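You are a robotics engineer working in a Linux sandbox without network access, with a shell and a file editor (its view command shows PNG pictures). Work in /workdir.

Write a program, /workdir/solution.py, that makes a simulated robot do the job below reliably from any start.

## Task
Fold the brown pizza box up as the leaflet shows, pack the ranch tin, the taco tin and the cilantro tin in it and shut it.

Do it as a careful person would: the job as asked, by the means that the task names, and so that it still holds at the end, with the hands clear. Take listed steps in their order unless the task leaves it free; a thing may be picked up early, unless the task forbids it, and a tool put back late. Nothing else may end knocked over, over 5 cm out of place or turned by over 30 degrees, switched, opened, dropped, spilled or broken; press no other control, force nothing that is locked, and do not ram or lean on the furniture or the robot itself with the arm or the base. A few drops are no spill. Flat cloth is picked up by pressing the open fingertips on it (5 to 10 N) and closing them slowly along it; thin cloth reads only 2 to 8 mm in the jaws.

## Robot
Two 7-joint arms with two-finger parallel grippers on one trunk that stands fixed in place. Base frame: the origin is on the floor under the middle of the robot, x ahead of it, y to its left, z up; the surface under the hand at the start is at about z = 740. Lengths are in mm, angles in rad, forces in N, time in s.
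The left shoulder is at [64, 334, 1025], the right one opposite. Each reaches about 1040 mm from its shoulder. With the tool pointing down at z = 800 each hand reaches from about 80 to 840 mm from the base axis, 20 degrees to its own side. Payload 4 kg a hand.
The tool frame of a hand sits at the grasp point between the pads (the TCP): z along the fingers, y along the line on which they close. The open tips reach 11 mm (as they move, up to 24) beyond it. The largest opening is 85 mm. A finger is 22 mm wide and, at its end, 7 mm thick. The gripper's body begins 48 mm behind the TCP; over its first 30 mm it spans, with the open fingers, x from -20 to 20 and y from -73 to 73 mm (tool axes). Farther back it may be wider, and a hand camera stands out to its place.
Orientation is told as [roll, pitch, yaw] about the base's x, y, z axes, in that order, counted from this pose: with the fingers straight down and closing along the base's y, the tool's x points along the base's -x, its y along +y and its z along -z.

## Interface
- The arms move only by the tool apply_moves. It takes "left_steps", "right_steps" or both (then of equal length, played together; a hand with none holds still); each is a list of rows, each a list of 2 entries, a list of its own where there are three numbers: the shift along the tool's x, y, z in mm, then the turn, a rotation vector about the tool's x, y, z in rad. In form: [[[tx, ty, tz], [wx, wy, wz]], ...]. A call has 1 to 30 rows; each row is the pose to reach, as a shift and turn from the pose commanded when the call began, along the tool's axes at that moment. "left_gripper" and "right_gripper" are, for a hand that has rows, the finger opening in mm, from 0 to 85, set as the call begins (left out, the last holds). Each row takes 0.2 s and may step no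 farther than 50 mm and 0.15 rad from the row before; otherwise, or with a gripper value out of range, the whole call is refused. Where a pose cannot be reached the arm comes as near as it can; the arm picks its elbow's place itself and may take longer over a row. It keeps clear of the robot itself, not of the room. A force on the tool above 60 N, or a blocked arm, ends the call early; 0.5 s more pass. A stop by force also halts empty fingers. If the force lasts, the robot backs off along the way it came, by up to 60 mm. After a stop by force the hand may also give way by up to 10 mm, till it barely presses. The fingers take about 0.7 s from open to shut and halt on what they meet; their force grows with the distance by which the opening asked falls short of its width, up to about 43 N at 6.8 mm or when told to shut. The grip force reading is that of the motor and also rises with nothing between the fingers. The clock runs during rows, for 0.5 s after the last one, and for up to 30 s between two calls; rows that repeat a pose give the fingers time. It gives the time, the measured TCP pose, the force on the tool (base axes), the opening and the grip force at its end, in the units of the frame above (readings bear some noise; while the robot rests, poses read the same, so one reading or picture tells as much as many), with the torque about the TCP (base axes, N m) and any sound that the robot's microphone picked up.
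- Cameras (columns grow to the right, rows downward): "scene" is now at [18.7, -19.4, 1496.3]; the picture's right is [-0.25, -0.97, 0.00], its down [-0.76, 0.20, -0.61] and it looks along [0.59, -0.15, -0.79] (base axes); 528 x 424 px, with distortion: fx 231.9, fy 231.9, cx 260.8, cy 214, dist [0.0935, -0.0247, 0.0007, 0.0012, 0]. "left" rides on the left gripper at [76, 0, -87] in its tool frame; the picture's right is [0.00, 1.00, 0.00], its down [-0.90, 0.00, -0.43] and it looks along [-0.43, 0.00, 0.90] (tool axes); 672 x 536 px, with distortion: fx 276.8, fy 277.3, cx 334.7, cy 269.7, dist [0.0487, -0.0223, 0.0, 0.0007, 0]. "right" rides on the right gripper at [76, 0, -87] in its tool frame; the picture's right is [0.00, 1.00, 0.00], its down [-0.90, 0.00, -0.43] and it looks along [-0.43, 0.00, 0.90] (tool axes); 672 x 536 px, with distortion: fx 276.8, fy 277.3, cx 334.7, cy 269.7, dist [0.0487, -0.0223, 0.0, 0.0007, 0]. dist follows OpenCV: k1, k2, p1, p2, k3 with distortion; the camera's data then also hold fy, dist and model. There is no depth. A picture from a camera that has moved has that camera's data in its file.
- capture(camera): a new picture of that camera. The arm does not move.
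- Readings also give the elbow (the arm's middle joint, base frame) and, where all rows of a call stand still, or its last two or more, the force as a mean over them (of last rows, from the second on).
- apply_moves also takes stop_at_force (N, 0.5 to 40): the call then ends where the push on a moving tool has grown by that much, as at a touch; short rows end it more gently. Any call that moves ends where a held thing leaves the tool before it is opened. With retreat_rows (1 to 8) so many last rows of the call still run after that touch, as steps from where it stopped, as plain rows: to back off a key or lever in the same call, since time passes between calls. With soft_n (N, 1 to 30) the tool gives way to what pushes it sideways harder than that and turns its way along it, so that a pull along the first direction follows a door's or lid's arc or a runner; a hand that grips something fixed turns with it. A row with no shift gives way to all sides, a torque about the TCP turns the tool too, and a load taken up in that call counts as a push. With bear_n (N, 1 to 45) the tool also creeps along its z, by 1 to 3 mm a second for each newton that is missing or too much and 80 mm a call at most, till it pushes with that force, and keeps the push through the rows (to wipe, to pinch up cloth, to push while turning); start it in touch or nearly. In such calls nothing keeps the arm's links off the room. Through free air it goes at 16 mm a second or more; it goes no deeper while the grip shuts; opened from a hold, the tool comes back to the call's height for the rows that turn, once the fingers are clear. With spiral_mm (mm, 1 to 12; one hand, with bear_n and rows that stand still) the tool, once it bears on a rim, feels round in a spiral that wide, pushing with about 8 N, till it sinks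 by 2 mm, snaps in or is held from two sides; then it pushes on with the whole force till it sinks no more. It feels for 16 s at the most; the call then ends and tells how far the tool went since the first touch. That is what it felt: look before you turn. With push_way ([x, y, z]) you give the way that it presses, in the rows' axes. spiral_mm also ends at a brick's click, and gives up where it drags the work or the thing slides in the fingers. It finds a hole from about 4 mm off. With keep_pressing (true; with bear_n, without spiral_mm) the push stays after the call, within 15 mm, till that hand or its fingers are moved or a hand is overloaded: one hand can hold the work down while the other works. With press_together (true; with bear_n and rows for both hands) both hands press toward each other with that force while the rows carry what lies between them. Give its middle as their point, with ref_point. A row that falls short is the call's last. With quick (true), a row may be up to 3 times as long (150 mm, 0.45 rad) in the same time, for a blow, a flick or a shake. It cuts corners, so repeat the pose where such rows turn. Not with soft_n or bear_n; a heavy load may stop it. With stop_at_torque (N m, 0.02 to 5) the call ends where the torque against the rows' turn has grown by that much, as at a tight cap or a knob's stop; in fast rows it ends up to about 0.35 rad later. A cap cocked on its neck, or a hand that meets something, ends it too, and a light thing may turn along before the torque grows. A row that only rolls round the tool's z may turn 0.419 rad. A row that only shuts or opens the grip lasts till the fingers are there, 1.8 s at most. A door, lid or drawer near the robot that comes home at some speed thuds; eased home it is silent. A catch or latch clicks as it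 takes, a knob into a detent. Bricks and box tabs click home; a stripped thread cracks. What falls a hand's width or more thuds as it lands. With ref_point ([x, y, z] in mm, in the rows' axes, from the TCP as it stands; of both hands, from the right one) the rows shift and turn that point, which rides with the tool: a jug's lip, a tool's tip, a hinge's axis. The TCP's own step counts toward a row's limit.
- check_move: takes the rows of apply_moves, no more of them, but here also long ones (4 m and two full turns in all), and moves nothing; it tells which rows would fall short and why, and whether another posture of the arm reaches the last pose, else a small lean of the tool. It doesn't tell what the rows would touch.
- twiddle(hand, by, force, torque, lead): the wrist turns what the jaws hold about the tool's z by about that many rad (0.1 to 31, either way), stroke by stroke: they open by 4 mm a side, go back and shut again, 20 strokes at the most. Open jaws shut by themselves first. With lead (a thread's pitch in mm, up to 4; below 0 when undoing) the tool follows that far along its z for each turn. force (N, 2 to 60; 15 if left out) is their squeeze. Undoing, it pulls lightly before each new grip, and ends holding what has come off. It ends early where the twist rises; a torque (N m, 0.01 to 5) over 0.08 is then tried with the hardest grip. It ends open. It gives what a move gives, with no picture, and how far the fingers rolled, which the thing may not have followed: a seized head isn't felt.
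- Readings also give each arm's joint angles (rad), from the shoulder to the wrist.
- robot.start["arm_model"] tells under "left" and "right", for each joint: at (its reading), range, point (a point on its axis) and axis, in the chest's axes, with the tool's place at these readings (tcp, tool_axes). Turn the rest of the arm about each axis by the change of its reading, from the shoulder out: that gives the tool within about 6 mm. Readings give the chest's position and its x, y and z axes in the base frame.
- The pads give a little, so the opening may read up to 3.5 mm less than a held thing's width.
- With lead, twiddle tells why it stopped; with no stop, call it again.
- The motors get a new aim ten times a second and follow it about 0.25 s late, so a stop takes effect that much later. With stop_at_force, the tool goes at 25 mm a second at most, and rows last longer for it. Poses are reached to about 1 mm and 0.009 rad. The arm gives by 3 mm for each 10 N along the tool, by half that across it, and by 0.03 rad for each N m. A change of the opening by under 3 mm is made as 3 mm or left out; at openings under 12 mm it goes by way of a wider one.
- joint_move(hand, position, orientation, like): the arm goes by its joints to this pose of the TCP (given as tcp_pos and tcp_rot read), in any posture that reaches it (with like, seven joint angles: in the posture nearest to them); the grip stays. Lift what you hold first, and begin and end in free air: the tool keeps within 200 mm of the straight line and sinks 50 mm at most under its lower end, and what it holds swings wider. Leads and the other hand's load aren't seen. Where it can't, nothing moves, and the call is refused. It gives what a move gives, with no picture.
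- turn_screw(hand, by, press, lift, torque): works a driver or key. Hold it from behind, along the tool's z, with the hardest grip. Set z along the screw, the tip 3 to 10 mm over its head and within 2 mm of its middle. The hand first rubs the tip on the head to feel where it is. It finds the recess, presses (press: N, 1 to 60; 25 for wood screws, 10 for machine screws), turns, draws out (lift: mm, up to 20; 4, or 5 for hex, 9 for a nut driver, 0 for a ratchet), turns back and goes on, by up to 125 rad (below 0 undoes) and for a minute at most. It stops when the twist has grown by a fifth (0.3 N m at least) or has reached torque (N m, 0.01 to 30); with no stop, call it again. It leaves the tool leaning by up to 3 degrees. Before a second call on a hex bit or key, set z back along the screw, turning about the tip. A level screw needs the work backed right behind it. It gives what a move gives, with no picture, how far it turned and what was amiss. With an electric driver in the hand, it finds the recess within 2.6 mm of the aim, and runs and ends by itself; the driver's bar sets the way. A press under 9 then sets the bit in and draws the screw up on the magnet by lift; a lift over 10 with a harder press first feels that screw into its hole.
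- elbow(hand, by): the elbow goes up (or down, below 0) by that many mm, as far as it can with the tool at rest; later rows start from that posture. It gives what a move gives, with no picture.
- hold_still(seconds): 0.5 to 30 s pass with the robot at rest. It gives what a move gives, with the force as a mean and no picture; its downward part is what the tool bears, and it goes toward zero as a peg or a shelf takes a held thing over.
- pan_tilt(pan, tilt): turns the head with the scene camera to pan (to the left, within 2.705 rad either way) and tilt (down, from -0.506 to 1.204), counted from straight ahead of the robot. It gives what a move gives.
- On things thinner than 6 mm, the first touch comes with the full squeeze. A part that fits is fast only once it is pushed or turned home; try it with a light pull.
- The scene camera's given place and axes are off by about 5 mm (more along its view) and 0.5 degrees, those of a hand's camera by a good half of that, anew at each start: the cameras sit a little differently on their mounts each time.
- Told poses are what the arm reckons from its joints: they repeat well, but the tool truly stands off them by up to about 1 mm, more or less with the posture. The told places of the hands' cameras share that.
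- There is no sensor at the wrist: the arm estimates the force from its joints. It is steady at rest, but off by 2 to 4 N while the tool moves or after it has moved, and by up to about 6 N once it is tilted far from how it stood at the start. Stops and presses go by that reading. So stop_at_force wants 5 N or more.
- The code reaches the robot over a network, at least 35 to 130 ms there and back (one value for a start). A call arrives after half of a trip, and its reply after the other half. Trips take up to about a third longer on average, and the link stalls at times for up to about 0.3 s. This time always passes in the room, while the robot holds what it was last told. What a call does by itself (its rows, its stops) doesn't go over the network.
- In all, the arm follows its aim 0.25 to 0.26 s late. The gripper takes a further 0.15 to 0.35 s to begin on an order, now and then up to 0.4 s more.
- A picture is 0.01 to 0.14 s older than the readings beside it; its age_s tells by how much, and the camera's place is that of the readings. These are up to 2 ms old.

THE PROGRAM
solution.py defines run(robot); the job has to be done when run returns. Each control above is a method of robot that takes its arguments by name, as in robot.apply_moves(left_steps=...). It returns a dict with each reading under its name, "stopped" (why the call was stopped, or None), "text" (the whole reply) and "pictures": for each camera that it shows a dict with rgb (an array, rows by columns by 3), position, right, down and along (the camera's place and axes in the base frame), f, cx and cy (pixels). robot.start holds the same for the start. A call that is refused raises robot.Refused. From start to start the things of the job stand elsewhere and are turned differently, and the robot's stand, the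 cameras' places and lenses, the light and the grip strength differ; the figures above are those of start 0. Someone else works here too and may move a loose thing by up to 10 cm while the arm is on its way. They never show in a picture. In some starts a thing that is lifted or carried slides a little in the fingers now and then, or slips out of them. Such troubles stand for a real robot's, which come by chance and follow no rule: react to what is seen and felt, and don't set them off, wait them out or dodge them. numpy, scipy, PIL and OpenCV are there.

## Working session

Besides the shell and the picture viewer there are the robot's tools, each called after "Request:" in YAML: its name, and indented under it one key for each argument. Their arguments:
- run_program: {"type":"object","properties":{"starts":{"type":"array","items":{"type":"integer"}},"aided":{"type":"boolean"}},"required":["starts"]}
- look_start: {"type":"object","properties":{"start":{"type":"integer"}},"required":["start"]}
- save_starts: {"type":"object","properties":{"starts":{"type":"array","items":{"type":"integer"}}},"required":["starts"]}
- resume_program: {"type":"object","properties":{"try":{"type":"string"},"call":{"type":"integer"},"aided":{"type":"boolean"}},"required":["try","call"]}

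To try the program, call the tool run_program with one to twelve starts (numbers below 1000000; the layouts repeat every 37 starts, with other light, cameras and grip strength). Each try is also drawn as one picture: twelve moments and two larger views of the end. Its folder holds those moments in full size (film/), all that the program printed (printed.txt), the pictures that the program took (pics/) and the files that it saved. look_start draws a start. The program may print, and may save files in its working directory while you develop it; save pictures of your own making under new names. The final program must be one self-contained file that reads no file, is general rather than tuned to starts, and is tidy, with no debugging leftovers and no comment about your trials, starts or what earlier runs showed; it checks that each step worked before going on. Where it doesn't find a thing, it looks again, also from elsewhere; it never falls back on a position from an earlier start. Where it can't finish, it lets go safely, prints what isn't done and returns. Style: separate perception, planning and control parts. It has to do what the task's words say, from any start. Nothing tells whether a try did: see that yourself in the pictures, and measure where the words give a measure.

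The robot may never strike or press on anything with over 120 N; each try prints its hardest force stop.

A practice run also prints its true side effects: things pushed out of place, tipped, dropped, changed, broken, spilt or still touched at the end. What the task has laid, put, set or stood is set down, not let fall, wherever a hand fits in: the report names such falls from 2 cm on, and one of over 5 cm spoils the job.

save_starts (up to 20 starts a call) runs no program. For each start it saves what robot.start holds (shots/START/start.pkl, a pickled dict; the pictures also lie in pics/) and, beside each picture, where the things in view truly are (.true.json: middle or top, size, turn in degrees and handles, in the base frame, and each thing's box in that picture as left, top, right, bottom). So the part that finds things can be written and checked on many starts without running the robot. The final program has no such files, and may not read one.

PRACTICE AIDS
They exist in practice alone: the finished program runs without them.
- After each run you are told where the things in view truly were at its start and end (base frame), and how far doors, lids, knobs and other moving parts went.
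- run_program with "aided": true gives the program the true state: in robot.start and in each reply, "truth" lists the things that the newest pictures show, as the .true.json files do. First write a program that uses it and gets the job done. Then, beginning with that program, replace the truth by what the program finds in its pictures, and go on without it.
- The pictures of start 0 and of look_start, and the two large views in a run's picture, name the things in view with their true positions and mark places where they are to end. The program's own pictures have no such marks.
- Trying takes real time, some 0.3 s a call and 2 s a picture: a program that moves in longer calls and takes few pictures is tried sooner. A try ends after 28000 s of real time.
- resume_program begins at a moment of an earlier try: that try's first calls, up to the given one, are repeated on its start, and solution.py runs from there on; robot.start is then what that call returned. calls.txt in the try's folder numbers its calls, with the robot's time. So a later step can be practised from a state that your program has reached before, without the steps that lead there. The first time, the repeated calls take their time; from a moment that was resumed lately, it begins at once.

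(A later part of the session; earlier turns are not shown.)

```bash
cd /workdir; cat src/40* src/50*
```

```text
# ======================================================================================
# Planning
#
# A path is a list of ways. A way tells, in some frame, where the fingertips are to be, the
# tool's axes, and the force that the work puts on them there, which the arm must allow for.
# The point meant lies "corner" mm along the tool's x from the middle of the fingertips.
# ======================================================================================

Way = namedtuple("Way", "tip R force corner gap", defaults=((0, 0, 0), 0.0, 0.0))

HALF_WIDTH, HALF_THICKNESS = 11.0, 5.0
# Each hand leans away from the other, with its camera on the outer side.
LEANING = {"left": tool_axes(270, -15), "right": tool_axes(90, 15)}
ACROSS_FRONT = tool_axes(180)
TIN_PLACES = [(-48, -14), (0, 24), (48, -14)]
TIN_WIDTH, TIN_OPENING = 2 * TIN_RADIUS, 74


def tip_reach(gap):
    """How far beyond the TCP the fingertips stand at this opening."""
    return np.sqrt(57.5 ** 2 - (gap / 2 - 5.6) ** 2) - 33.1


def leaning(hand, x, y, z, force=(0, 0, 0)):
    return Way((x, y, z), LEANING[hand], force, HALF_WIDTH)


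def plan_work_frames(blank, edge, tins):
    """Where to fold the tray and where to fold the lid.

    The arms are stiffer close to the robot, but the bottom must stay on the table, the far side
    must keep off what stands behind the blank, and the front wall off the board.
    """
    nearest = (blank.x - 130 if edge is None else edge) + 80
    x = min(blank.x - 20, max(500, nearest))
    y = max(-30, max((foot[1] + 315 for foot in tins), default=blank.y + 30))
    return Frame(x, y, 0), Frame(x, max(-60, y - 105), 0)


class Crease(namedtuple("Crease", "hinge inward length R half corner rise radius")):
    """A panel that lies flat, with the way the closed fingers stand at its free edge.

    They push on that edge and go up by "rise" on an arc, so that friction takes it along;
    the panel then stays up far enough for them to get under it and sweep it over.
    """

    def way(self, tip, force=(0, 0, 0)):
        return Way(tip, self.R, force, self.corner)

    def edge(self, outside=0.0, height=0.0):
        return self.hinge - self.inward * (self.length + self.half + outside) + height * UP

    def moved(self, shift):
        return self._replace(hinge=self.hinge + shift)

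    def approach(self):
        return [self.way(self.edge(7, 75)), self.way(self.edge(7, 15)), self.way(self.edge(7, 3)),
                self.way(self.edge(7), 3 * UP), self.way(self.edge(1), 3 * UP - 2 * self.inward),
                self.way(self.edge(), 3 * UP - 6 * self.inward)]

    def arc(self, height):
        return height * UP + self.inward * (self.radius - np.sqrt(self.radius ** 2 - max(0, height - 3) ** 2))

    def let_go(self):
        return [self.way(self.edge(10, 0.6 * self.rise)), self.way(self.edge(11, 10))]

    def sweep(self, angle, push):
        """The fingers behind the panel at this angle, pushing it on."""
        sin, cos = np.sin(angle * DEG), np.cos(angle * DEG)
        along, normal = UP * sin - self.inward * cos, self.inward * sin + UP * cos
        on_hinge = self.hinge + (UP - normal) * CARD / 2 - self.inward * self.half
        if angle > 90:
            return self.way(on_hinge + along * (self.length - np.interp(angle, [90, 135, 175], [14, 11, 8])),
                            -push * normal)
        tip = on_hinge + along * self.length - 14 * UP
        tip[2] = max(tip[2], CARD / 2)
        return self.way(tip, -push * (self.inward * (1 + cos) + 0.3 * cos * UP))

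    def sweep_over(self, end):
        angles = [a for a in (23, 29, 36, 44, 53, 64, 77, 90, 102, 114, 126, 138, 150, 162) if a < end - 4]
        entry = [self.sweep(14, -2), self.sweep(16, 0), self.sweep(17, 2.5), self.sweep(18, 5)]
        return entry + [self.sweep(a, 5) for a in angles + [end]]

    def sweep_back(self, end):
        ways = [self.sweep(a, 0) for a in (155, 135, 115, 98, 80, 64) if a < end - 5]
        return ways + [self.way(ways[-1].tip + 65 * UP)]

    def angle_at(self, tip):
        """The panel's angle, from where the fingers stand on it past the upright."""
        return 177.5 - np.arctan2(tip[2] - CARD / 2, (tip - self.hinge) @ self.inward + self.half) / DEG


def side_crease(sx):
    return Crease(vec(sx * SIDE_X, -20, 0), -sx * EX, SIDE_LENGTH, LEANING["right"],
                  HALF_THICKNESS, HALF_WIDTH, 31, SIDE_LENGTH)


def wing_crease(sx):
    return Crease(vec(sx * LID_X, 240, 0), -sx * EX, WING_LENGTH, LEANING["left"],
                  HALF_THICKNESS, HALF_WIDTH, 26, WING_LENGTH)


FRONT_CREASE = Crease(vec(0, -WALL_Y, 0), EY, FRONT_LENGTH, ACROSS_FRONT, HALF_THICKNESS, 0, 31, 70)
FLAP_CREASE = Crease(vec(0, FLAP_Y, 0), -EY, FLAP_LENGTH, tool_axes(270, 2), HALF_WIDTH, 0, 26, FLAP_LENGTH)


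def ear_paths(hand, sx, sy):
    """Round an ear from the outside until it lies along its side, and the way back."""
    def path(*points):
        return [Way((sx * x, sy * y, z), LEANING[hand]) for x, y, z in points]

    out = 122 if sy < 0 else 117
    there = path((145, 92, 85), (145, 92, 22), (135, 108, 22), (118, out, 22), (95, out, 22), (70, 108, 22),
                 (57, 86, 22), (60, 62, 22), (72, 48, 22), *[(80, 45, 22)] * 10)
    back = path((70, 50, 22), (58, 66, 22), (56, 88, 22), (62, 108, 22), (66, 118, 22), (66, 118, 85))
    return there, back


def straighten_path(sx):
    """Push a side upright from the outside."""
    return [leaning("right", sx * x, -30, z) for x, z in
            ((135, 95), (135, 32), (110, 32), (97, 32), (97, 32), (115, 32), (125, 40), (125, 95))]


def front_sweep_path():
    """Raise the front wall and the inner wall, as one, by the edge."""
    lean = 20
    normal, down = turn(EX, lean) @ EY, turn(EX, lean) @ -UP

    def way(angle, push):
        edge = vec(0, -WALL_Y, 0) + turn(EX, -angle) @ vec(0, 1 - FRONT_LENGTH, 0)
        under = min(14, (edge[2] - HALF_THICKNESS * normal[2] - 3.5) / -down[2])
        return Way(edge - normal * (HALF_THICKNESS - push) + down * under, tool_axes(180, lean))

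    return ([way(6, -12), way(6, -3), way(8, 1), way(11, 4)] + [way(a, 4) for a in (15, 20, 25, 31, 37, 44)]
            + [way(a, 3) for a in (53, 64, 77, 88)])


def astride_front(inner_y, z, gap, force=(0, 0, 0)):
    """The open fingers astride the front wall, told by the one inside the box."""
    return Way((0, inner_y - gap / 2, z), ACROSS_FRONT, force, 0, gap)


def roll_stages():
    """Openings and paths that roll the inner wall over the ears and down into the tray."""
    over = ((-86, 90), (-72, 85), (-60, 76), (-51, 66), (-46, 55), (-45, 45), (-46, 36), (-48, 29))
    return [(0, [astride_front(-103, 88, 0), astride_front(-112, 88, 0)]),
            (44, [astride_front(-112, 88, 0)] * 5 + [astride_front(y, z, 44) for y, z in over]),
            (34, [astride_front(-56, 20, 34)] * 4),
            (27, [astride_front(-62, z, 27) for z in (14, 8, 5, 5)])]


def on_rim(lean, press=20.0, height=0.0):
    """The right fingertips on the top of the front wall."""
    return Way((0, -87.5, RIM_Z + height), tool_axes(90, lean), (0, -min(5, press / 4), press))


def at_wing(angle, back=0.0):
    """The left fingers about the near wing while lid and back wall turn up as one."""
    hinge = vec(0, WALL_Y, CARD / 2)
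    R = turn(EX, angle - 25) @ turn(EY, 5) @ tool_axes(270)
    return Way(hinge + turn(EX, angle) @ (vec(-85.5, 235, 16) - hinge) - back * R[:, 2], R)


def lid_plane(angle, slack):
    """The lid's hinge, length axis and inner normal when it has swung up by this angle in all."""
    wall = min(angle - min(angle, slack), 90)
    hinge = vec(0, WALL_Y, CARD / 2) + turn(EX, wall) @ EY * WALL_HEIGHT
    return hinge, turn(EX, angle) @ EY, turn(EX, angle) @ UP


def under_lid(angle, push=2.0):
    """The left fingers behind the lid, lifting it: first by its edge, then by its face."""
    R = tool_axes(270, -np.interp(angle, [55, 85], [30, 15]))
    hinge, along, normal = lid_plane(angle, 18)
    down, face = R[:, 2], -R[:, 0]
    if normal @ down >= 0:
        return Way(hinge + 125 * along - normal * (CARD / 2 + HALF_WIDTH * abs(normal @ face) - push), R)
    edge = hinge + (LID_LENGTH + 1) * along - normal * CARD / 2
    under = min(np.interp(angle, [30, 60], [28, 39]), (edge[2] - HALF_WIDTH * face[2] - 14) / -down[2])
    return Way(edge - face * (HALF_WIDTH - push) + down * under, R)


def on_lid(angle, push=2.0):
    """The left fingertips on the middle of the lid's outside, shutting it."""
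    R = tool_axes(270, -30)
    hinge, along, normal = lid_plane(angle, 10)
    face = -R[:, 0]
    tip = hinge + 85 * along - normal * (CARD / 2 - push) - HALF_WIDTH * face
    if angle > 150:
        tip -= normal * 2 * HALF_WIDTH * abs(normal @ face)
    return Way(tip, R)


def tin_tool(heading, tilt):
    """A tool that points along this heading and down, with the line of the fingers level."""
    return turn(UP, heading) @ turn(EY, -tilt) @ POINTING_DOWN


def about_tin(foot, R, tilt, back=0.0):
    """The fingers about a tin that they grip at this tilt, their lower corner just off its base."""
    height = 2.5 + HALF_WIDTH * np.sin(tilt * DEG)
    beyond = (TIN_HEIGHT / 2 - height) / np.cos(tilt * DEG)
    return Way(foot + TIN_HEIGHT / 2 * UP + (beyond - back) * R[:, 2], R, gap=TIN_WIDTH)


def plan_tin_grip(foot, shoulder):
    """The tool and its tilt for a tin: leaning off the wall, and as far as the reach needs."""
    for tilt in range(10, 41, 2):
        R = tin_tool(min(-20, -90 + 2 * tilt), tilt)
        if np.linalg.norm(TABLE.world(foot) + 60 * UP - 335 * R[:, 2] - shoulder) < 700:
            break
    return R, tilt


# ======================================================================================
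# Control
# ======================================================================================

JOINT_STIFFNESS = 1e3 * vec(880, 500, 750, 1500, 290, 290, 290)
SPIN_FROM = {"left": -35.0, "right": 30.0}
MOST_ROWS, ROW_TURN = 30, 0.12


class Chain:
    """An arm's kinematics."""

    def __init__(self, start, hand):
        model = start["arm_model"][hand]
        chest, axes = np.array(start["chest position"]), np.array(start["chest axes"])
        self.at, self.axes = np.array(model["at"]), unit(np.array(model["axis"]) @ axes)
        self.points, self.tcp = chest + np.array(model["point"]) @ axes, chest + np.array(model["tcp"]) @ axes
        self.R = Rotation.from_matrix((np.array(model["tool_axes"]) @ axes).T).as_matrix()
        self.shoulder = self.points[1]

    def forward(self, q):
        """The tool's pose, and its Jacobian as shifts and turns for each joint."""
        R, t, points, axes = np.eye(3), np.zeros(3), [], []
        turns = Rotation.from_rotvec(self.axes * (q - self.at)[:, None]).as_matrix()
        for axis, point, joint in zip(self.axes, self.points, turns):
            points.append(R @ point + t)
            axes.append(R @ axis)
            R, t = R @ joint, t + R @ (point - joint @ point)
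        tcp = R @ self.tcp + t
        return Pose(tcp, R @ self.R), np.cross(axes, tcp - np.array(points)).T, np.array(axes).T

    def posture(self, pose):
        """Joint angles for a pose, with the elbow up."""
        q, free = vec(0.4, 0.7, 0, 1.3, 0, 1.1, 0), [0, 1, 3, 4, 5, 6]
        now, _, turns = self.forward(q)
        q[6] = Rotation.from_matrix(pose.R @ now.R.T).as_rotvec() @ turns[:, 6]
        for _ in range(40):
            now, shifts, turns = self.forward(q)
            error = np.r_[(pose.p - now.p) / 300, Rotation.from_matrix(pose.R @ now.R.T).as_rotvec()]
            if np.linalg.norm(error) < 1e-3:
                break
            J = np.vstack([shifts / 300, turns])[:, free]
            step = J.T @ np.linalg.solve(J @ J.T + 1e-3 * np.eye(6), error)
            q[free] += step * min(1, 0.4 / np.abs(step).max())
        q[6] = (q[6] + np.pi) % (2 * np.pi) - np.pi
        return q

    def compliance(self, pose):
        """The matrix that takes a force on the tool to how far it gives."""
        shifts = self.forward(self.posture(pose))[1]
        return shifts / JOINT_STIFFNESS @ shifts.T


class Rig:
    """The robot, with its latest readings."""

    def __init__(self, robot):
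        self.robot, self.reading, self.clicks = robot, robot.start, 0
        self.left, self.right = Arm(self, "left"), Arm(self, "right")

    def call(self, control, **arguments):
        try:
            reply = getattr(self.robot, control)(**arguments)
        except self.robot.Refused as refusal:
            raise Trouble(f"{control} was refused ({refusal})")
        if control != "capture":
            self.reading = reply
            self.clicks += sum(line.count("click") for line in reply["text"].splitlines() if "heard" in line)
        return reply

    def wait(self, seconds):
        self.call("hold_still", seconds=seconds)

    def play(self, paths, grips=None, may_stop=False, **options):
        """Take the arms through equally long lists of poses; tell whether they got to the end."""
        for first in range(0, max(map(len, paths.values())), MOST_ROWS):
            arguments = {f"{arm.name}_gripper": gap for arm, gap in (grips or {}).items() if gap is not None}
            for arm, poses in paths.items():
                arguments[f"{arm.name}_steps"] = arm.rows(poses[first:first + MOST_ROWS])
            stopped = self.call("apply_moves", **arguments, **options)["stopped"]
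            for arm, poses in paths.items():
                arm.aim = arm.unloaded() if stopped else poses[first:first + MOST_ROWS][-1]
            if stopped:
                if not may_stop:
                    raise Trouble(f"the arm was stopped ({stopped})")
                return False
            grips = None
        return True


class Arm:
    """One arm. Its aim is the pose last commanded, from which the next rows are counted."""

    def __init__(self, rig, name):
        self.rig, self.name = rig, name
        self.chain = Chain(rig.reading, name)
        self.aim, self.mount = self.pose, np.zeros(6)

    def read(self, what):
        return np.array(self.rig.reading[f"{self.name}_{what}"], float)

    @property
    def pose(self):
        return Pose(self.read("tcp_pos"), Rotation.from_euler("xyz", self.read("tcp_rot")).as_matrix() @ POINTING_DOWN)

    @property
    def gap(self):
        return float(self.read("finger_gap"))

    def force(self, frame):
        return self.read("ft_force") @ frame.R

    def tip(self, frame, corner=0.0):
        p, R = self.pose
        return frame.local(p + R @ vec(corner, 0, tip_reach(self.gap)))

    def unloaded(self):
        """Where the tool would stand without the force that is on it."""
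        pose = self.pose
        return Pose(pose.p - self.chain.compliance(pose) @ self.read("ft_force"), pose.R)

    def look(self):
        return Picture(self.rig.call("capture", camera=self.name)["pictures"][self.name], self.mount)

    def pose_for(self, frame, way):
        R = frame.R @ way.R
        pose = Pose(frame.world(way.tip) - R @ vec(way.corner, 0, tip_reach(way.gap)), R)
        if np.any(way.force):
            pose = Pose(pose.p - self.chain.compliance(pose) @ frame.R @ way.force, R)
        return pose

    def rows(self, poses):
        p, R = self.aim
        return [[(R.T @ (pose.p - p)).tolist(), Rotation.from_matrix(R.T @ pose.R).as_rotvec().tolist()]
                for pose in poses]

    def tilt_and_spin(self, R):
        """A tool's turn as a tilt, and a spin within the range that the wrist can roll."""
        axis = np.cross(-UP, R[:, 2])
        tilt = unit(axis) * np.arctan2(np.linalg.norm(axis), -R[2, 2])
        level = Rotation.from_rotvec(-tilt).as_matrix() @ R @ POINTING_DOWN
        lowest = SPIN_FROM[self.name]
        return np.r_[tilt, ((np.arctan2(level[1, 0], level[0, 0]) / DEG - lowest) % 360 + lowest) * DEG]

    def through(self, poses, step):
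        """The poses with others put between them, so that no row is too long."""
        rows, last = [], self.aim
        for pose in poses:
            a, b = self.tilt_and_spin(last.R), self.tilt_and_spin(pose.R)
            angle = np.linalg.norm(b[:3] - a[:3]) + abs(b[3] - a[3])
            count = max(1, int(np.ceil(max(np.linalg.norm(pose.p - last.p) / step, angle / ROW_TURN) - 1e-6)))
            for share in np.arange(1, count + 1) / count:
                c = a + (b - a) * share
                rows.append(Pose(last.p + (pose.p - last.p) * share,
                                 Rotation.from_rotvec(c[:3]).as_matrix() @ tool_axes(c[3] / DEG)))
            last = pose
        return rows

    def move(self, *poses, grip=None, step=40, **options):
        return self.rig.play({self: self.through(poses, step)}, {self: grip}, **options)

    def follow(self, frame, *ways, **options):
        return self.move(*[self.pose_for(frame, way) for way in ways], **options)

    def travel(self, frame, *ways, grip=None):
        """Follow ways through free air, and keep the elbow up, away from the wall."""
        self.follow(frame, *ways, grip=grip, step=45)
        if np.linalg.norm(self.pose.p - self.aim.p) > 12:
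            self.aim = self.pose
            raise Trouble(f"the {self.name} arm fell short of its pose")
        if abs(self.read("joint angles")[2]) > 0.3:
            self.rig.call("elbow", hand=self.name, by=80)

    def swing(self, frame, way):
        """Go to a way by the joints, into the elbow-up posture."""
        pose = self.pose_for(frame, way)
        stopped = self.rig.call("joint_move", hand=self.name, position=pose.p.tolist(),
                                orientation=Rotation.from_matrix(pose.R @ POINTING_DOWN).as_euler("xyz").tolist(),
                                like=self.chain.posture(pose).tolist())["stopped"]
        self.aim = self.pose if stopped else pose
        if stopped:
            raise Trouble(f"the arm was stopped ({stopped})")

    def grip(self, gap, rows=4):
        self.move(*[self.aim] * rows, grip=gap)

    def rise(self, height):
        """Go straight up till the fingertips are this high above the table."""
        by = height - self.tip(TABLE)[2]
        if by > 0:
            self.move(Pose(self.pose.p + min(by, 10) * UP, self.aim.R), Pose(self.pose.p + by * UP, self.aim.R))

    def push_along(self, frame, shifts, direction, force):
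        """Shift the tool while it keeps pushing along a direction; the aim is not known afterwards."""
        to_tool = self.aim.R.T @ frame.R
        steps = [[(to_tool @ shift).tolist(), [0, 0, 0]] for shift in shifts]
        self.rig.call("apply_moves", **{f"{self.name}_steps": steps}, bear_n=force,
                      push_way=(to_tool @ direction).tolist())
        self.aim = Pose(self.unloaded().p, self.aim.R)


class Holder:
    """A hand that pins the card to the table with its closed fingertips."""

    MOST_GIVE = 31.0

    def __init__(self, arm, frame, y, press, above=75):
        self.arm, self.frame, self.spot = arm, frame, vec(0, y, CARD - 0.5)
        give = arm.chain.compliance(arm.pose_for(frame, self.way()))
        self.force = UP * min(press, self.MOST_GIVE / np.linalg.norm(give[:, 2]))
        arm.follow(frame, *[self.way(height) for height in (above, 15, 4, 0)],
                   *[self.way(0, share * self.force) for share in (0.33, 0.66, 1)], grip=0)
        if arm.force(frame)[2] < 0.4 * self.force[2] or abs(arm.tip(frame, HALF_WIDTH)[2] - CARD) > 6:
            raise Trouble("the holding hand did not come down on the card")
        self.force[:2] = np.clip(-1.1 * arm.force(frame)[:2], -7, 7)
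        self.brace((0, 0, 0))

    def way(self, height=0.0, force=(0, 0, 0)):
        return leaning(self.arm.name, *(self.spot + height * UP), force)

    def brace(self, force):
        """Lean against a push that the other hand is about to give."""
        self.arm.follow(self.frame, self.way(0, self.force + force))
        self.braced_at = self.arm.tip(self.frame)

    def drift(self):
        return (self.arm.tip(self.frame) - self.braced_at) * (1, 1, 0)

    def release(self, height=85):
        self.spot = self.spot + self.drift()
        self.arm.follow(self.frame, self.way(0, self.force / 2), self.way(), self.way(10), self.way(height))


def raise_edge(arm, frame, crease, holder, push=16.0):
    """Bend a flat panel up by friction on its edge; give the crease as the fingers found it."""
    for push in push + vec(0, 3, 6):
        crease_now = crease.moved(holder.drift())
        arm.follow(frame, *crease_now.approach(), grip=0)
        give = frame.R.T @ arm.chain.compliance(arm.aim) @ frame.R @ crease.inward * (push - 6)
        give -= crease.inward * (give @ crease.inward)
        arm.push_along(frame, [give * k for k in (0.3, 0.6, 0.8, 0.9, 1, 1, 1)], crease.inward, push)
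        foot = arm.tip(frame, crease.corner)
        inside = (foot - crease_now.edge()) @ crease.inward
        height, held = 0.0, abs(inside) < 12
        for _ in range(3):
            if not held or height > crease.rise - 2.5:
                break
            heights = [h for h in (2, 4, 6, 8, *range(11, 40, 3)) if height + 1 < h < crease.rise - 1]
            arm.push_along(frame, [crease.arc(h) - crease.arc(height) for h in heights + [crease.rise] * 2],
                           crease.inward, push)
            went = arm.tip(frame, crease.corner) - foot
            height = went[2]
            held = (went - crease.arc(height)) @ crease.inward < 11
        found = crease_now.moved(crease.inward * np.clip(inside - 1, -5, 5))
        p, R = arm.pose.p, arm.aim.R
        if not held:
            arm.move(Pose(p + 15 * UP, R), Pose(p + 45 * UP, R))
            arm.aim = Pose(arm.pose.p, R)
            continue
        arm.move(Pose(p - frame.R @ (5 * crease.inward + 4 * UP), R),
                 *[arm.pose_for(frame, way) for way in found.let_go()], step=12)
        arm.aim = Pose(arm.pose.p, R)
        return found
    raise Trouble("the edge slipped off the fingers")
```

```bash
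cd /workdir; cat src/60*; cat dev/tail.py; cat build L
```

```text
# ======================================================================================
# The job
# ======================================================================================

def both(name, angle):
    return {paired(name, 1): angle, paired(name, -1): angle}


class Job:
    TRIES = 3

    def __init__(self, robot):
        self.rig = Rig(robot)
        self.left, self.right = self.rig.left, self.rig.right
        self.frame = None
        self.angles = {}
        self.tins = {}
        self.packed = {}
        self.tray_frame = self.lid_frame = None

    def steps(self):
        return [
            ("finding the blank", self.survey),
            ("laying the blank out", self.lay_out),
            ("lining up the cameras", self.calibrate),
            ("folding the sides", self.fold_sides),
            ("folding the back ears", self.fold_back_ears),
            ("folding the front ears", self.fold_front_ears),
            ("rolling the front wall", self.roll_front),
            ("locking the front wall", self.lock_front),
            ("folding the wings and the flap", self.fold_lid_edges),
            ("raising the back wall", self.raise_back),
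            ("packing the tins", self.pack_tins),
            ("shutting the lid", self.shut),
        ]

    def run(self):
        steps = self.steps()
        for number, (what, step) in enumerate(steps):
            for _ in range(self.TRIES):
                try:
                    step()
                    break
                except Trouble as trouble:
                    print(f"Trouble with {what}: {trouble}.")
                    self.let_go()
            else:
                print("Not done: " + ", ".join(name for name, _ in steps[number:]) + ".")
                return
        print("The box is folded, packed and shut.")

    def let_go(self):
        for arm in (self.right, self.left):
            try:
                arm.aim = arm.unloaded()
                if 1.5 < arm.gap < 20:
                    arm.grip(30)
                arm.rise(130)
                arm.aim = arm.pose
            except Trouble as trouble:
                print(f"The {arm.name} hand is not clear: {trouble}.")

    # ---- looking

    def look(self, arm, *measure, unsure=()):
        """Find the box again from where a hand is, and measure the named folds."""
        unsure = tuple(unsure) + measure

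        def sure(name):
            return not any(hangs_from(name, root) for root in unsure)

        for _ in range(3):
            picture = arm.look()
            fit = fit_box([picture], self.angles, self.frame, sure)
            if fit.quality < 0.55 or fit.support < 12:
                guesses = search_box(picture, self.angles, self.frame, 130, 30, sure)
                fit = max([fit] + [fit_box([picture], self.angles, guess, sure) for guess in guesses],
                          key=lambda f: f.support)
            if fit.quality > 0.45 and fit.support > 12:
                self.frame = fit.frame
                self.measure(picture, *measure)
                return picture
            arm.move(Pose(arm.aim.p + 50 * UP, arm.aim.R))
        raise Trouble("the box is not to be seen")

    def measure(self, picture, *names):
        for name in names:
            candidates = np.arange(-50 if "ear" in name else 0, 126, 2)
            angle, score = measure_fold(picture, self.frame, self.angles, name, candidates)
            if score > 0.8:
                self.angles[name] = angle

    def require(self, name, lowest, highest):
        if not lowest <= self.angles.get(name, 0) <= highest:
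            raise Trouble(f"the {name} stands at {self.angles.get(name, 0):.0f} degrees")

    def note_tins(self, picture):
        for name in TIN_COLOURS:
            tin = find_tin(picture, name)
            if tin and tin.likeness > 0.45 and np.hypot(*tin.foot[:2]) < 1150:
                if name not in self.tins or tin.likeness > self.tins[name].likeness:
                    self.tins[name] = tin

    # ---- the blank

    def survey(self):
        shown = self.rig.robot.start["pictures"]
        pictures = [Picture(shown["left"]), Picture(shown["right"])]
        others = [(self.left, 450, 0), (self.right, 520, -290), (self.left, 600, 100), (self.left, 330, 0)]
        fits = []
        for looked in range(len(pictures) + len(others)):
            if looked >= len(pictures):
                if max(fit.support for fit in fits) > 45 and len(self.tins) == len(TIN_COLOURS):
                    break
                arm, x, y = others.pop(0)
                arm.follow(TABLE, Way((x, y, 300), tool_axes(0)))
                pictures.append(arm.look())
            picture = pictures[looked]
            self.note_tins(picture)
            if not fits or max(fit.support for fit in fits) < 70:
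                guesses = search_box(picture, {}, Frame(540, -40, 0), 260, 50)
                fits += [fit_box([picture], {}, guess) for guess in guesses]
        best = max(fits, key=lambda fit: fit.support)
        if best.support < 35 or best.quality < 0.45:
            raise Trouble("the blank is not to be seen")
        self.frame = best.frame
        edge = find_table_edge(pictures + [Picture(shown["scene"], on_hand=False)], self.frame)
        self.tray_frame, self.lid_frame = plan_work_frames(self.frame, edge, [t.foot for t in self.tins.values()])

    def lay_out(self):
        """Slide the blank, under two fingertips, to where it is to be folded."""
        goal = self.tray_frame
        self.right.travel(TABLE, Way((420, -260, 280), tool_axes(0)))
        self.right.swing(TABLE, Way((400, -280, 250), tool_axes(270)))
        self.left.swing(self.frame, Way((0, 110, 170), tool_axes(90)))

        def pressing(height, force=0.0):
            return Way((0, 60, CARD + height), tool_axes(90), (0, 0, force), 0, 70)

        for _ in range(4):
            self.left.travel(self.frame, Way((0, 110, 170), tool_axes(90)), grip=70)
            self.look(self.left)
            if self.frame.apart(goal) < 12:
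                return
            self.left.follow(self.frame, pressing(50))
            self.look(self.left)
            start = self.frame
            self.left.follow(start, pressing(25), pressing(5), pressing(0), pressing(0, 5), pressing(0, 10))
            count = int(start.apart(goal) / 12) + 1
            frames = [start.changed(*(vec(goal.x - start.x, goal.y - start.y, goal.yaw - start.yaw) * k / count))
                      for k in range(1, count + 1)]
            self.left.move(*[self.left.pose_for(frame, pressing(0, 10)) for frame in frames])
            self.frame = goal
            self.left.follow(goal, pressing(0), pressing(15))
        raise Trouble("the blank does not follow the fingers")

    def calibrate(self):
        """Find how each hand's camera sits, from views of the blank with the hand spun about."""
        for arm, views, rest in (
            (self.left, ((0, 60, 90), (-70, 60, 180), (0, 100, 270)), leaning("left", 0, 260, 130)),
            (self.right, ((0, -110, 270), (-70, -30, 180), (0, 10, 90)), leaning("right", 100, -110, 120)),
        ):
            arm.mount, pictures = np.zeros(6), []
            for x, y, spin in views:
                arm.travel(self.frame, Way((x, y, 130), tool_axes(spin)), grip=0)
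                pictures.append(self.look(arm))
            fit = fit_box(pictures, {}, self.frame, calibrate=True)
            if fit.quality < 0.55:
                raise Trouble("the views of the blank do not agree")
            self.frame, arm.mount = fit.frame, fit.mount
            arm.travel(self.frame, rest)

    # ---- the tray

    def fold_sides(self):
        self.right.travel(self.frame, leaning("right", 0, -120, 130))
        self.look(self.right, "far side", "near side")
        holder = Holder(self.left, self.frame, 35, 45)
        for sx in (1, -1):
            name = paired("side", sx)
            if self.angles.get(name, 0) < 84:
                self.fold_side(sx, holder)
                self.right.travel(self.frame, leaning("right", sx * 110, -110, 120), leaning("right", 0, -130, 130))
                self.angles.update({name: 90, paired("front ear", sx): -32, paired("back ear", sx): -32})
                self.look(self.right, name)
                self.require(name, 82, 104)
        holder.release()

    def fold_side(self, sx, holder):
        """The card springs back, so the side is pressed well past the upright."""
        arm, frame, crease = self.right, holder.frame, side_crease(sx)
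        holder.brace(9 * crease.inward)
        arm.travel(frame, leaning("right", sx * 130, -110, 110))
        if self.angles.get(paired("side", sx), 0) < 20:
            crease = raise_edge(arm, frame, crease, holder, 17)
        aim = 144
        arm.follow(frame, *crease.sweep_over(134), crease.sweep(140, 12), *[crease.sweep(aim, 18)] * 2)
        for _ in range(5):
            aim += np.clip(0.8 * (151 - crease.angle_at(arm.tip(frame, crease.corner))), -6, 4)
            arm.follow(frame, *[crease.sweep(aim, 18)] * 4)
        arm.follow(frame, crease.sweep(141, 6), *crease.sweep_back(141))

    def fold_ear(self, arm, sx, sy):
        there, back = ear_paths(arm.name, sx, sy)
        arm.follow(self.frame, *there, step=20)
        arm.follow(self.frame, *back, step=25)
        self.angles[paired("front ear" if sy < 0 else "back ear", sx)] = 96

    def fold_back_ears(self):
        ears = list(both("back ear", 0))
        self.left.travel(self.frame, leaning("left", 0, 130, 110))
        self.look(self.left, *ears)
        holder = Holder(self.right, self.frame, -35, 18)
        for sx in (1, -1):
            if self.angles[paired("back ear", sx)] < 84:
                self.fold_ear(self.left, sx, 1)
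        self.left.travel(self.frame, leaning("left", 0, 130, 110))
        holder.release()
        self.right.travel(self.frame, leaning("right", 0, -150, 120))
        self.look(self.left, "far side", "near side", *ears)
        for name in ears:
            self.require(name, 80, 112)

    def fold_front_ears(self):
        ears = list(both("front ear", 0))
        self.right.travel(self.frame, leaning("right", 0, -120, 120))
        self.look(self.right, "far side", "near side", *ears)
        self.right.travel(self.frame, leaning("right", 0, -150, 120))
        holder = Holder(self.left, self.frame, 35, 25)
        for sx in (-1, 1):
            if self.angles[paired("front ear", sx)] < 84:
                self.right.travel(self.frame, leaning("right", sx * 110, -120, 100))
                self.fold_ear(self.right, sx, -1)
            self.right.follow(self.frame, leaning("right", sx * 110, -120, 100), *straighten_path(sx), step=25)
            self.right.travel(self.frame, leaning("right", sx * 110, -120, 100))
        holder.release()
        self.left.travel(self.frame, leaning("left", 0, 200, 130))
        self.right.travel(self.frame, leaning("right", 0, -70, 120))
        self.angles.update(both("side", 90))
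        self.look(self.right, "far side", "near side", *ears)
        for name in ears:
            self.require(name, 84, 112)
        for name in both("side", 0):
            self.require(name, 84, 100)

    def roll_front(self):
        arm = self.right
        arm.travel(self.frame, Way((0, -200, 120), ACROSS_FRONT), grip=0)
        frame = self.frame
        holder = Holder(self.left, frame, 25, 45)
        holder.brace(9 * EY)
        raise_edge(arm, frame, FRONT_CREASE, holder)
        arm.follow(frame, *front_sweep_path())
        holder.brace((0, 0, 0))
        for gap, ways in roll_stages():
            arm.follow(frame, *ways, grip=gap, step=15)
        for height, pull in ((6, 0), (6, 0), (6, 0), (9, 0), (12, 0), (9, 12), (9, -12), (6, 0), (6, 0)):
            arm.follow(frame, *[astride_front(-69, height, 20, (0, pull, 0))] * 7, grip=0)
            if arm.gap < 12:
                break
        if not 6 < arm.gap < 12:
            raise Trouble("the inner wall does not go home")
        self.angles.update({"front wall": 90, "wall top": 85, "inner wall": 95, **both("front ear", 90)})
        pinch = astride_front(-78.2, 9, 10)
        arm.follow(frame, *[pinch] * 3)
        holder.release()
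        self.left.travel(self.frame, leaning("left", 0, 240, 130))
        arm.follow(self.lid_frame, pinch, step=15)
        self.frame = self.lid_frame
        arm.grip(30, 5)
        arm.follow(self.frame, astride_front(-68, 100, 30))

    def lock_front(self):
        """Press the front wall's top till the inner wall's tabs click into their slots."""
        arm = self.right
        arm.travel(self.frame, leaning("right", 0, -30, 130), grip=0)
        self.look(arm)
        for x in (0, 50, -50):
            if self.rig.clicks >= 2:
                return
            frame = Frame(*self.frame.world((x, 0, 0))[:2], self.frame.yaw)
            arm.follow(frame, on_rim(0, 0, 60), on_rim(0, 0, 30), on_rim(0, 0, 5),
                       *[on_rim(0, press) for press in (0, 8, 16, 24, 24, 8)], on_rim(0, 0, 10), on_rim(0, 0, 60))
        if self.rig.clicks < 2:
            raise Trouble("the tabs did not click")

    # ---- the lid

    def fold_lid_edges(self):
        arm, names = self.left, ("far wing", "near wing", "flap")
        view = leaning("left", 0, 270, 120)
        arm.travel(self.frame, view)
        self.look(arm, *names)
        arm.travel(self.frame, leaning("left", 0, 340, 120))
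        self.right.travel(self.frame, leaning("right", 0, -60, 130), leaning("right", 0, 195, 130))
        holder = Holder(self.right, self.frame, 195, 35, above=100)
        for name, crease, end, dwell, enough in (("far wing", wing_crease(1), 168, 4, 90),
                                                 ("near wing", wing_crease(-1), 168, 4, 90),
                                                 ("flap", FLAP_CREASE, 115, 3, 50)):
            if self.angles.get(name, 0) < enough:
                holder.brace(7 * crease.inward)
                arm.travel(self.frame, crease.way(vec(crease.edge()[0], 320, 110)))
                if self.angles.get(name, 0) < 20:
                    crease = raise_edge(arm, self.frame, crease, holder)
                arm.follow(self.frame, *crease.sweep_over(end), crease.sweep(end, 5))
                self.rig.wait(dwell)
                arm.follow(self.frame, *crease.sweep_back(end), crease.way(vec(crease.edge()[0], 320, 110)))
                self.angles[name] = 0.57 * end
        arm.travel(self.frame, leaning("left", 0, 340, 120))
        holder.release(110)
        self.right.travel(self.frame, leaning("right", 0, 150, 130), leaning("right", 0, -60, 130))
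        arm.travel(self.frame, view)
        self.look(arm, *names)
        self.require("far wing", 88, 110)
        self.require("near wing", 88, 110)
        self.require("flap", 50, 76)

    def hold_rim(self):
        """Stand the right fingertips on the front wall, leaning out of the lid's way."""
        self.right.follow(self.frame, on_rim(15, 0, 60), on_rim(15, 0, 30), on_rim(15, 0, 5),
                          *[on_rim(15, press) for press in (0, 8, 16, 20)], on_rim(20), on_rim(25), grip=0)

    def leave_rim(self):
        self.right.follow(self.frame, on_rim(15), on_rim(15, 8), on_rim(15, 0), on_rim(15, 0, 10), on_rim(15, 0, 80))

    def raise_back(self):
        """Bend the back wall's crease first, by the near wing, then sweep the lid up from behind."""
        arm = self.left
        self.right.travel(self.frame, leaning("right", 0, -30, 130))
        self.look(self.right, unsure=["back wall"])
        frame = self.frame
        self.hold_rim()
        arm.follow(frame, at_wing(0, 90), at_wing(0, 40), at_wing(0), grip=30, step=30)
        arm.grip(0, 6)
        if not 1 < arm.gap < 7:
            raise Trouble("the fingers missed the wing")
        arm.follow(frame, *[at_wing(a) for a in (*range(4, 65, 4), *[64] * 8)])
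        arm.follow(frame, *[at_wing(a) for a in (58, 52, 46, 40)])
        arm.grip(30)
        arm.follow(frame, at_wing(40, 70), leaning("left", -40, 250, 220), leaning("left", 0, 350, 170),
                   under_lid(17, -25))
        arm.grip(0, 2)
        arm.follow(frame, *[under_lid(a) for a in (13, 20, 26, 33, *range(40, 101, 10), 108, *[115] * 6)], step=20)
        arm.follow(frame, *[under_lid(a, 0) for a in (100, 85, 70, 55, 40)], under_lid(36, -25), step=30)
        self.angles.update({"back wall": 37, "lid": 7})
        arm.travel(frame, leaning("left", 0, 370, 200))
        self.leave_rim()

    # ---- the tins

    def pack_tins(self):
        self.right.travel(self.frame, leaning("right", 0, -30, 130))
        self.look(self.right, unsure=["back wall"])
        by_distance = sorted(TIN_COLOURS, key=lambda name: self.tins[name].foot[0] if name in self.tins else 0)
        for name in TIN_COLOURS:
            if name not in self.packed:
                tilt = self.pick_tin(name)
                self.place_tin(name, tilt, TIN_PLACES[by_distance.index(name)])

    def pick_tin(self, name):
        arm = self.right
        foot = TABLE.local(self.tins[name].foot)
        for _ in range(4):
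            R, tilt = plan_tin_grip(foot, arm.chain.shoulder)
            arm.travel(TABLE, Way(arm.tip(TABLE) * (1, 1, 0) + 110 * UP, arm.aim.R),
                       about_tin(foot + 75 * UP, R, tilt), about_tin(foot, R, tilt, 50), grip=TIN_OPENING)
            picture = arm.look()
            tin = find_tin(picture, name)
            if tin is None:
                raise Trouble(f"the {name} tin is not to be seen")
            if not stands_on_board(picture, tin.foot):
                tin = find_tin(picture, name, CARD / 2)
            self.tins[name] = tin
            off, foot = np.linalg.norm(TABLE.local(tin.foot) - foot), TABLE.local(tin.foot)
            if off < 15 and tin.likeness > 0.7:
                break
        arm.follow(TABLE, about_tin(foot, R, tilt, 35), about_tin(foot, R, tilt, 10), about_tin(foot, R, tilt), step=20)
        arm.grip(TIN_WIDTH - 8, 5)
        if abs(arm.gap - TIN_WIDTH) > 5:
            raise Trouble(f"the fingers missed the {name} tin")
        arm.follow(TABLE, about_tin(foot + 10 * UP, R, tilt), about_tin(foot + 35 * UP, R, tilt))
        return tilt

    def place_tin(self, name, tilt, place):
        arm, frame = self.right, self.frame
        lean = max(min(tilt, 15), tilt - 12)
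        R = tin_tool(0, lean)
        sag = TIN_RADIUS * np.sin((tilt - lean) * DEG)

        def holding(x, y, height):
            return about_tin(vec(x, y, CARD + sag + height), R, tilt)

        arm.follow(frame, holding(place[0], -150, 45), holding(place[0], -135, 64), holding(*place, 64), step=30)
        arm.look()
        arm.follow(frame, holding(*place, 12), step=20)
        arm.follow(frame, holding(*place, -6), step=3, stop_at_force=6, may_stop=True)
        arm.aim = Pose(arm.pose.p, arm.aim.R)
        arm.grip(TIN_WIDTH + 9)
        arm.rise(110)
        arm.look()
        self.packed[name] = place

    # ---- shutting

    def shut(self):
        arm = self.left
        self.right.travel(self.frame, Way((0, -120, 130), self.right.aim.R), leaning("right", 0, -120, 130),
                          leaning("right", 0, -30, 130), grip=0)
        self.look(self.right, unsure=["back wall"])
        frame = self.frame
        self.hold_rim()
        arm.follow(frame, under_lid(36, -25), under_lid(38, -4))
        arm.follow(frame, *[under_lid(a) for a in range(44, 81, 9)],
                   *[on_lid(a) for a in (*range(80, 151, 10), 154)], step=20)
        for lean, angle in ((18, 153), (11, 151), (4, 149), (-3, 148)):
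            self.rig.play({arm: [arm.pose_for(frame, on_lid(angle))] * 2,
                           self.right: [self.right.pose_for(frame, on_rim(a)) for a in (lean + 3.5, lean)]})
        for angle in (153, 157, 161, 165, 169, 172):
            arm.follow(frame, on_lid(angle), step=15)
        self.right.follow(frame, on_rim(6), on_rim(15))
        for angle in (176, 179, 181):
            arm.follow(frame, on_lid(angle), step=15)
        arm.rise(150)
        self.leave_rim()
        arm.travel(frame, leaning("left", 0, 250, 200))
        self.right.travel(self.frame, leaning("right", 0, -30, 130))
        self.angles.update({"back wall": 89, "lid": 91, "flap": 88, **both("wing", 90)})
        self.look(self.right, unsure=["back wall"])
        self.right.travel(self.frame, leaning("right", 0, -130, 200))


def run(robot):
    Job(robot).run()


# ================= DEV TAIL =================
import sys, pickle, base64, builtins, json, traceback
np.set_printoptions(suppress=True,precision=1,linewidth=250)
_LOG=open('log.txt','w')
def print(*a,**k): builtins.print(*a,file=_LOG,flush=True)
KEYS=['left side','right side','left front ear','right front ear','left back ear','right back ear','front wall','wall top','inner wall','back wall','lid','left lid wing','right lid wing','lid flap']
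SH=['Ns','Fs','Nfe','Ffe','Nbe','Fbe','fw','top','in','bw','lid','Nw','Fw','flap']
PIV={'left side':(-91.4,0),'right side':(91.4,0),'front wall':(0,-86.6),'back wall':(0,86.6)}
G={'n':0,'ang':{},'job':None,'tf':None,'T':{}}
def tru(r):
    t=r.get('truth') or []
    if isinstance(t,dict): t=t['things']
    return {x['name'].replace('brown pizza box','').strip():x for x in t}
def true_frame(t):
    if '' not in t: return None
    b=t['']; a=[(0,0)]; w=[b['centre'][:2]]
    for k,v in PIV.items():
        if k in t: a.append(v); w.append(t[k]['pivot'][:2])
    a=np.array(a,float); w=np.array(w,float); a0=a-a.mean(0); w0=w-w.mean(0)
    y=np.arctan2((a0[:,0]*w0[:,1]-a0[:,1]*w0[:,0]).sum(),(a0*w0).sum())/DEG if len(a)>3 else b['yaw']
    o=w.mean(0)-turn(UP,y)[:2,:2]@a.mean(0)
    return Frame(o[0]+OFF[0],o[1]+OFF[1],y)
OFF=(0.5,0.5)
def fr(F): return f'({F.x:.1f},{F.y:.1f},{F.yaw:.1f})'
def dfr(F,T): return f'({F.x-T.x:.1f},{F.y-T.y:.1f},{F.yaw-T.yaw:.1f})' if T else '-'
_call=Rig.call
def call(self,control,**a):
    r=_call(self,control,**a); G['n']+=1
    f=sys._getframe(1); names=[]
    while f:
        if f.f_code.co_name not in ('play','move','follow','call','run','<module>','look2','step2'): names.append(f.f_code.co_name)
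        if f.f_code.co_name=='step2': break
        f=f.f_back
    t=tru(r); G['T'].update(t); G['last']=t; tf=true_frame(t); G['tf']=tf or G['tf']; F=G['job'].frame or TABLE
    s=f"{G['n']:3d} {r.get('time_s',0):5.1f} {'<'.join(names[:2])} {'' if control=='apply_moves' else control}"
    if control!='capture':
        for arm in (self.left,self.right):
            if arm.name+'_steps' in a or a.get('hand')==arm.name or control=='hold_still':
                s+=f" {arm.name[0].upper()}{arm.tip(F)} F{arm.force(F).round(0).astype(int)} g{arm.gap:.0f}"
                if arm.name=='right' and arm.read('elbow')[1]<-385: s+=f" ELB{arm.read('elbow')[1]:.0f}"
                if control!='apply_moves' and control!='hold_still': s+=f" q{arm.read('joint angles')}"
    for k,sh in zip(KEYS,SH):
        if k in t and abs(t[k]['now']-G['ang'].get(k,0))>1.4: G['ang'][k]=t[k]['now']; s+=f" {sh}={t[k]['now']:.0f}"
    if tf and (G.get('shown') is None or tf.apart(G['shown'])>3): G['shown']=tf; s+=f" box{fr(tf)}"+(f" tilt{t['']['tilt']}" if t['']['tilt'] else '')
    s+=' '+' '.join(l for l in r['text'].split('\n') if any(w in l for w in ('heard','short','reach')) and 'truth' not in l)[:160]
    if r.get('stopped'): s+=' STOP '+r['stopped'][:140]
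    print(' '.join(s.split()).replace('[ ','['))
    return r
Rig.call=call
_fit=fit_box
def fit_box(pictures,angles,frame,wanted=lambda n:True,calibrate=False):
    f=_fit(pictures,angles,frame,wanted,calibrate)
    print(f"    fit {fr(f.frame)} err{dfr(f.frame,G['tf'])} q{f.quality:.2f} s{f.support:.0f}"+(f" mount {f.mount[:3]} {f.mount[3:]*1000}" if calibrate else ''))
    if not calibrate:
        with open('fits.jsonl','a') as o: o.write(json.dumps(dict(n=G['n'],angles=angles,sure=[n for n in PANELS if wanted(n)],frame=[frame.x,frame.y,frame.yaw],mount=list(pictures[0].mount),tf=G['tf'] and [G['tf'].x,G['tf'].y,G['tf'].yaw],true={k:G['T'][k]['now'] for k in KEYS if k in G['T']}))+'\n')
    return f
_mf=measure_fold
def measure_fold(picture,frame,angles,name,*a,**k):
    r=_mf(picture,frame,angles,name,*a,**k); key=name.replace('far','right').replace('near','left').replace('wing','lid wing').replace('flap','lid flap')
    print(f"    {name}={r[0]:.0f} ({r[1]:.1f}) true {G['T'].get(key,{}).get('now')}"); return r
_ft=find_tin
def find_tin(picture,name,height=BOARD_HEIGHT):
    t=_ft(picture,name,height); T=G['T'].get(name+' tin')
    if G['n']: print(f"    tin {name} h{height}",t and f"{t.foot} like {t.likeness:.2f}",T and (T['centre'],T['tilt']))
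    return t
_steps=Job.steps
FIRST,LAST,STATE=0,99,None
def steps(self):
    out=[]
    for i,(what,fn) in enumerate(_steps(self)):
        def step2(i=i,what=what,fn=fn):
            print(f'== {i} {what} call {G["n"]}')
            st={k:v for k,v in self.__dict__.items() if k not in ('rig','left','right')}
            enc=lambda v:('F',v.x,v.y,v.yaw) if isinstance(v,Frame) else v
            st={k:enc(v) for k,v in st.items()}; st['tins']={k:(v.foot.tolist(),v.likeness) for k,v in self.tins.items()}
            st['arms']={a.name:(a.aim.p.tolist(),a.aim.R.tolist(),a.mount.tolist()) for a in (self.left,self.right)}; st['clicks']=self.rig.clicks; st['n']=G['n']; st['model']=G['model']
            json.dump(st,open(f'state_{i}_{G["n"]}.json','w'),default=float)
            fn()
        if FIRST<=i<=LAST: out.append((what,step2))
    return out
Job.steps=steps
def run(robot):
    if STATE:
        G['model']=STATE.pop('model'); robot.start.update(G['model'])
    else: G['model']={k:robot.start[k] for k in ('arm_model','chest position','chest axes')}
    job=G['job']=Job(robot); G['T']=tru(robot.start); G['tf']=true_frame(G['T'])
    if STATE:
        for n,(p,R,m) in STATE.pop('arms').items(): a=getattr(job,n); a.aim=Pose(np.array(p),np.array(R)); a.mount=np.array(m)
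        job.rig.clicks=STATE.pop('clicks'); G['n']=STATE.pop('n')
        for k,v in STATE.items(): setattr(job,k,Frame(*v[1:]) if isinstance(v,list) and v and v[0]=='F' else v)
        job.tins={k:Tin(np.array(v[0]),v[1]) for k,v in job.tins.items()}
    try: main(job)
    except Exception: print(traceback.format_exc())
    print('END',' '.join(f"{sh}={G['T'][k]['now']:.0f}" for k,sh in zip(KEYS,SH) if k in G['T']))
def main(job): job.run()
#!/bin/bash
# ./build            final program
# ./build dev [first last [statefile]] [< extra code]
cd /workdir; cat src/*.py > solution.py
if [ "$1" = dev ]; then
  cat dev/tail.py >> solution.py
  echo "FIRST,LAST=${2:-0},${3:-99}" >> solution.py
  if [ -n "$4" ]; then python3 -c "import json,sys;print('STATE=',repr(json.load(open('$4'))))" >> solution.py; fi
  if [ -n "$X" ]; then cat $X >> solution.py; fi
fi
python3 -m py_compile solution.py; date
#!/bin/bash
d=$(ls -d /workdir/runs/* | tail -${1:-1} | head -1); echo $d; cat $d/log.txt 2>/dev/null || cat $d/*/log.txt
```

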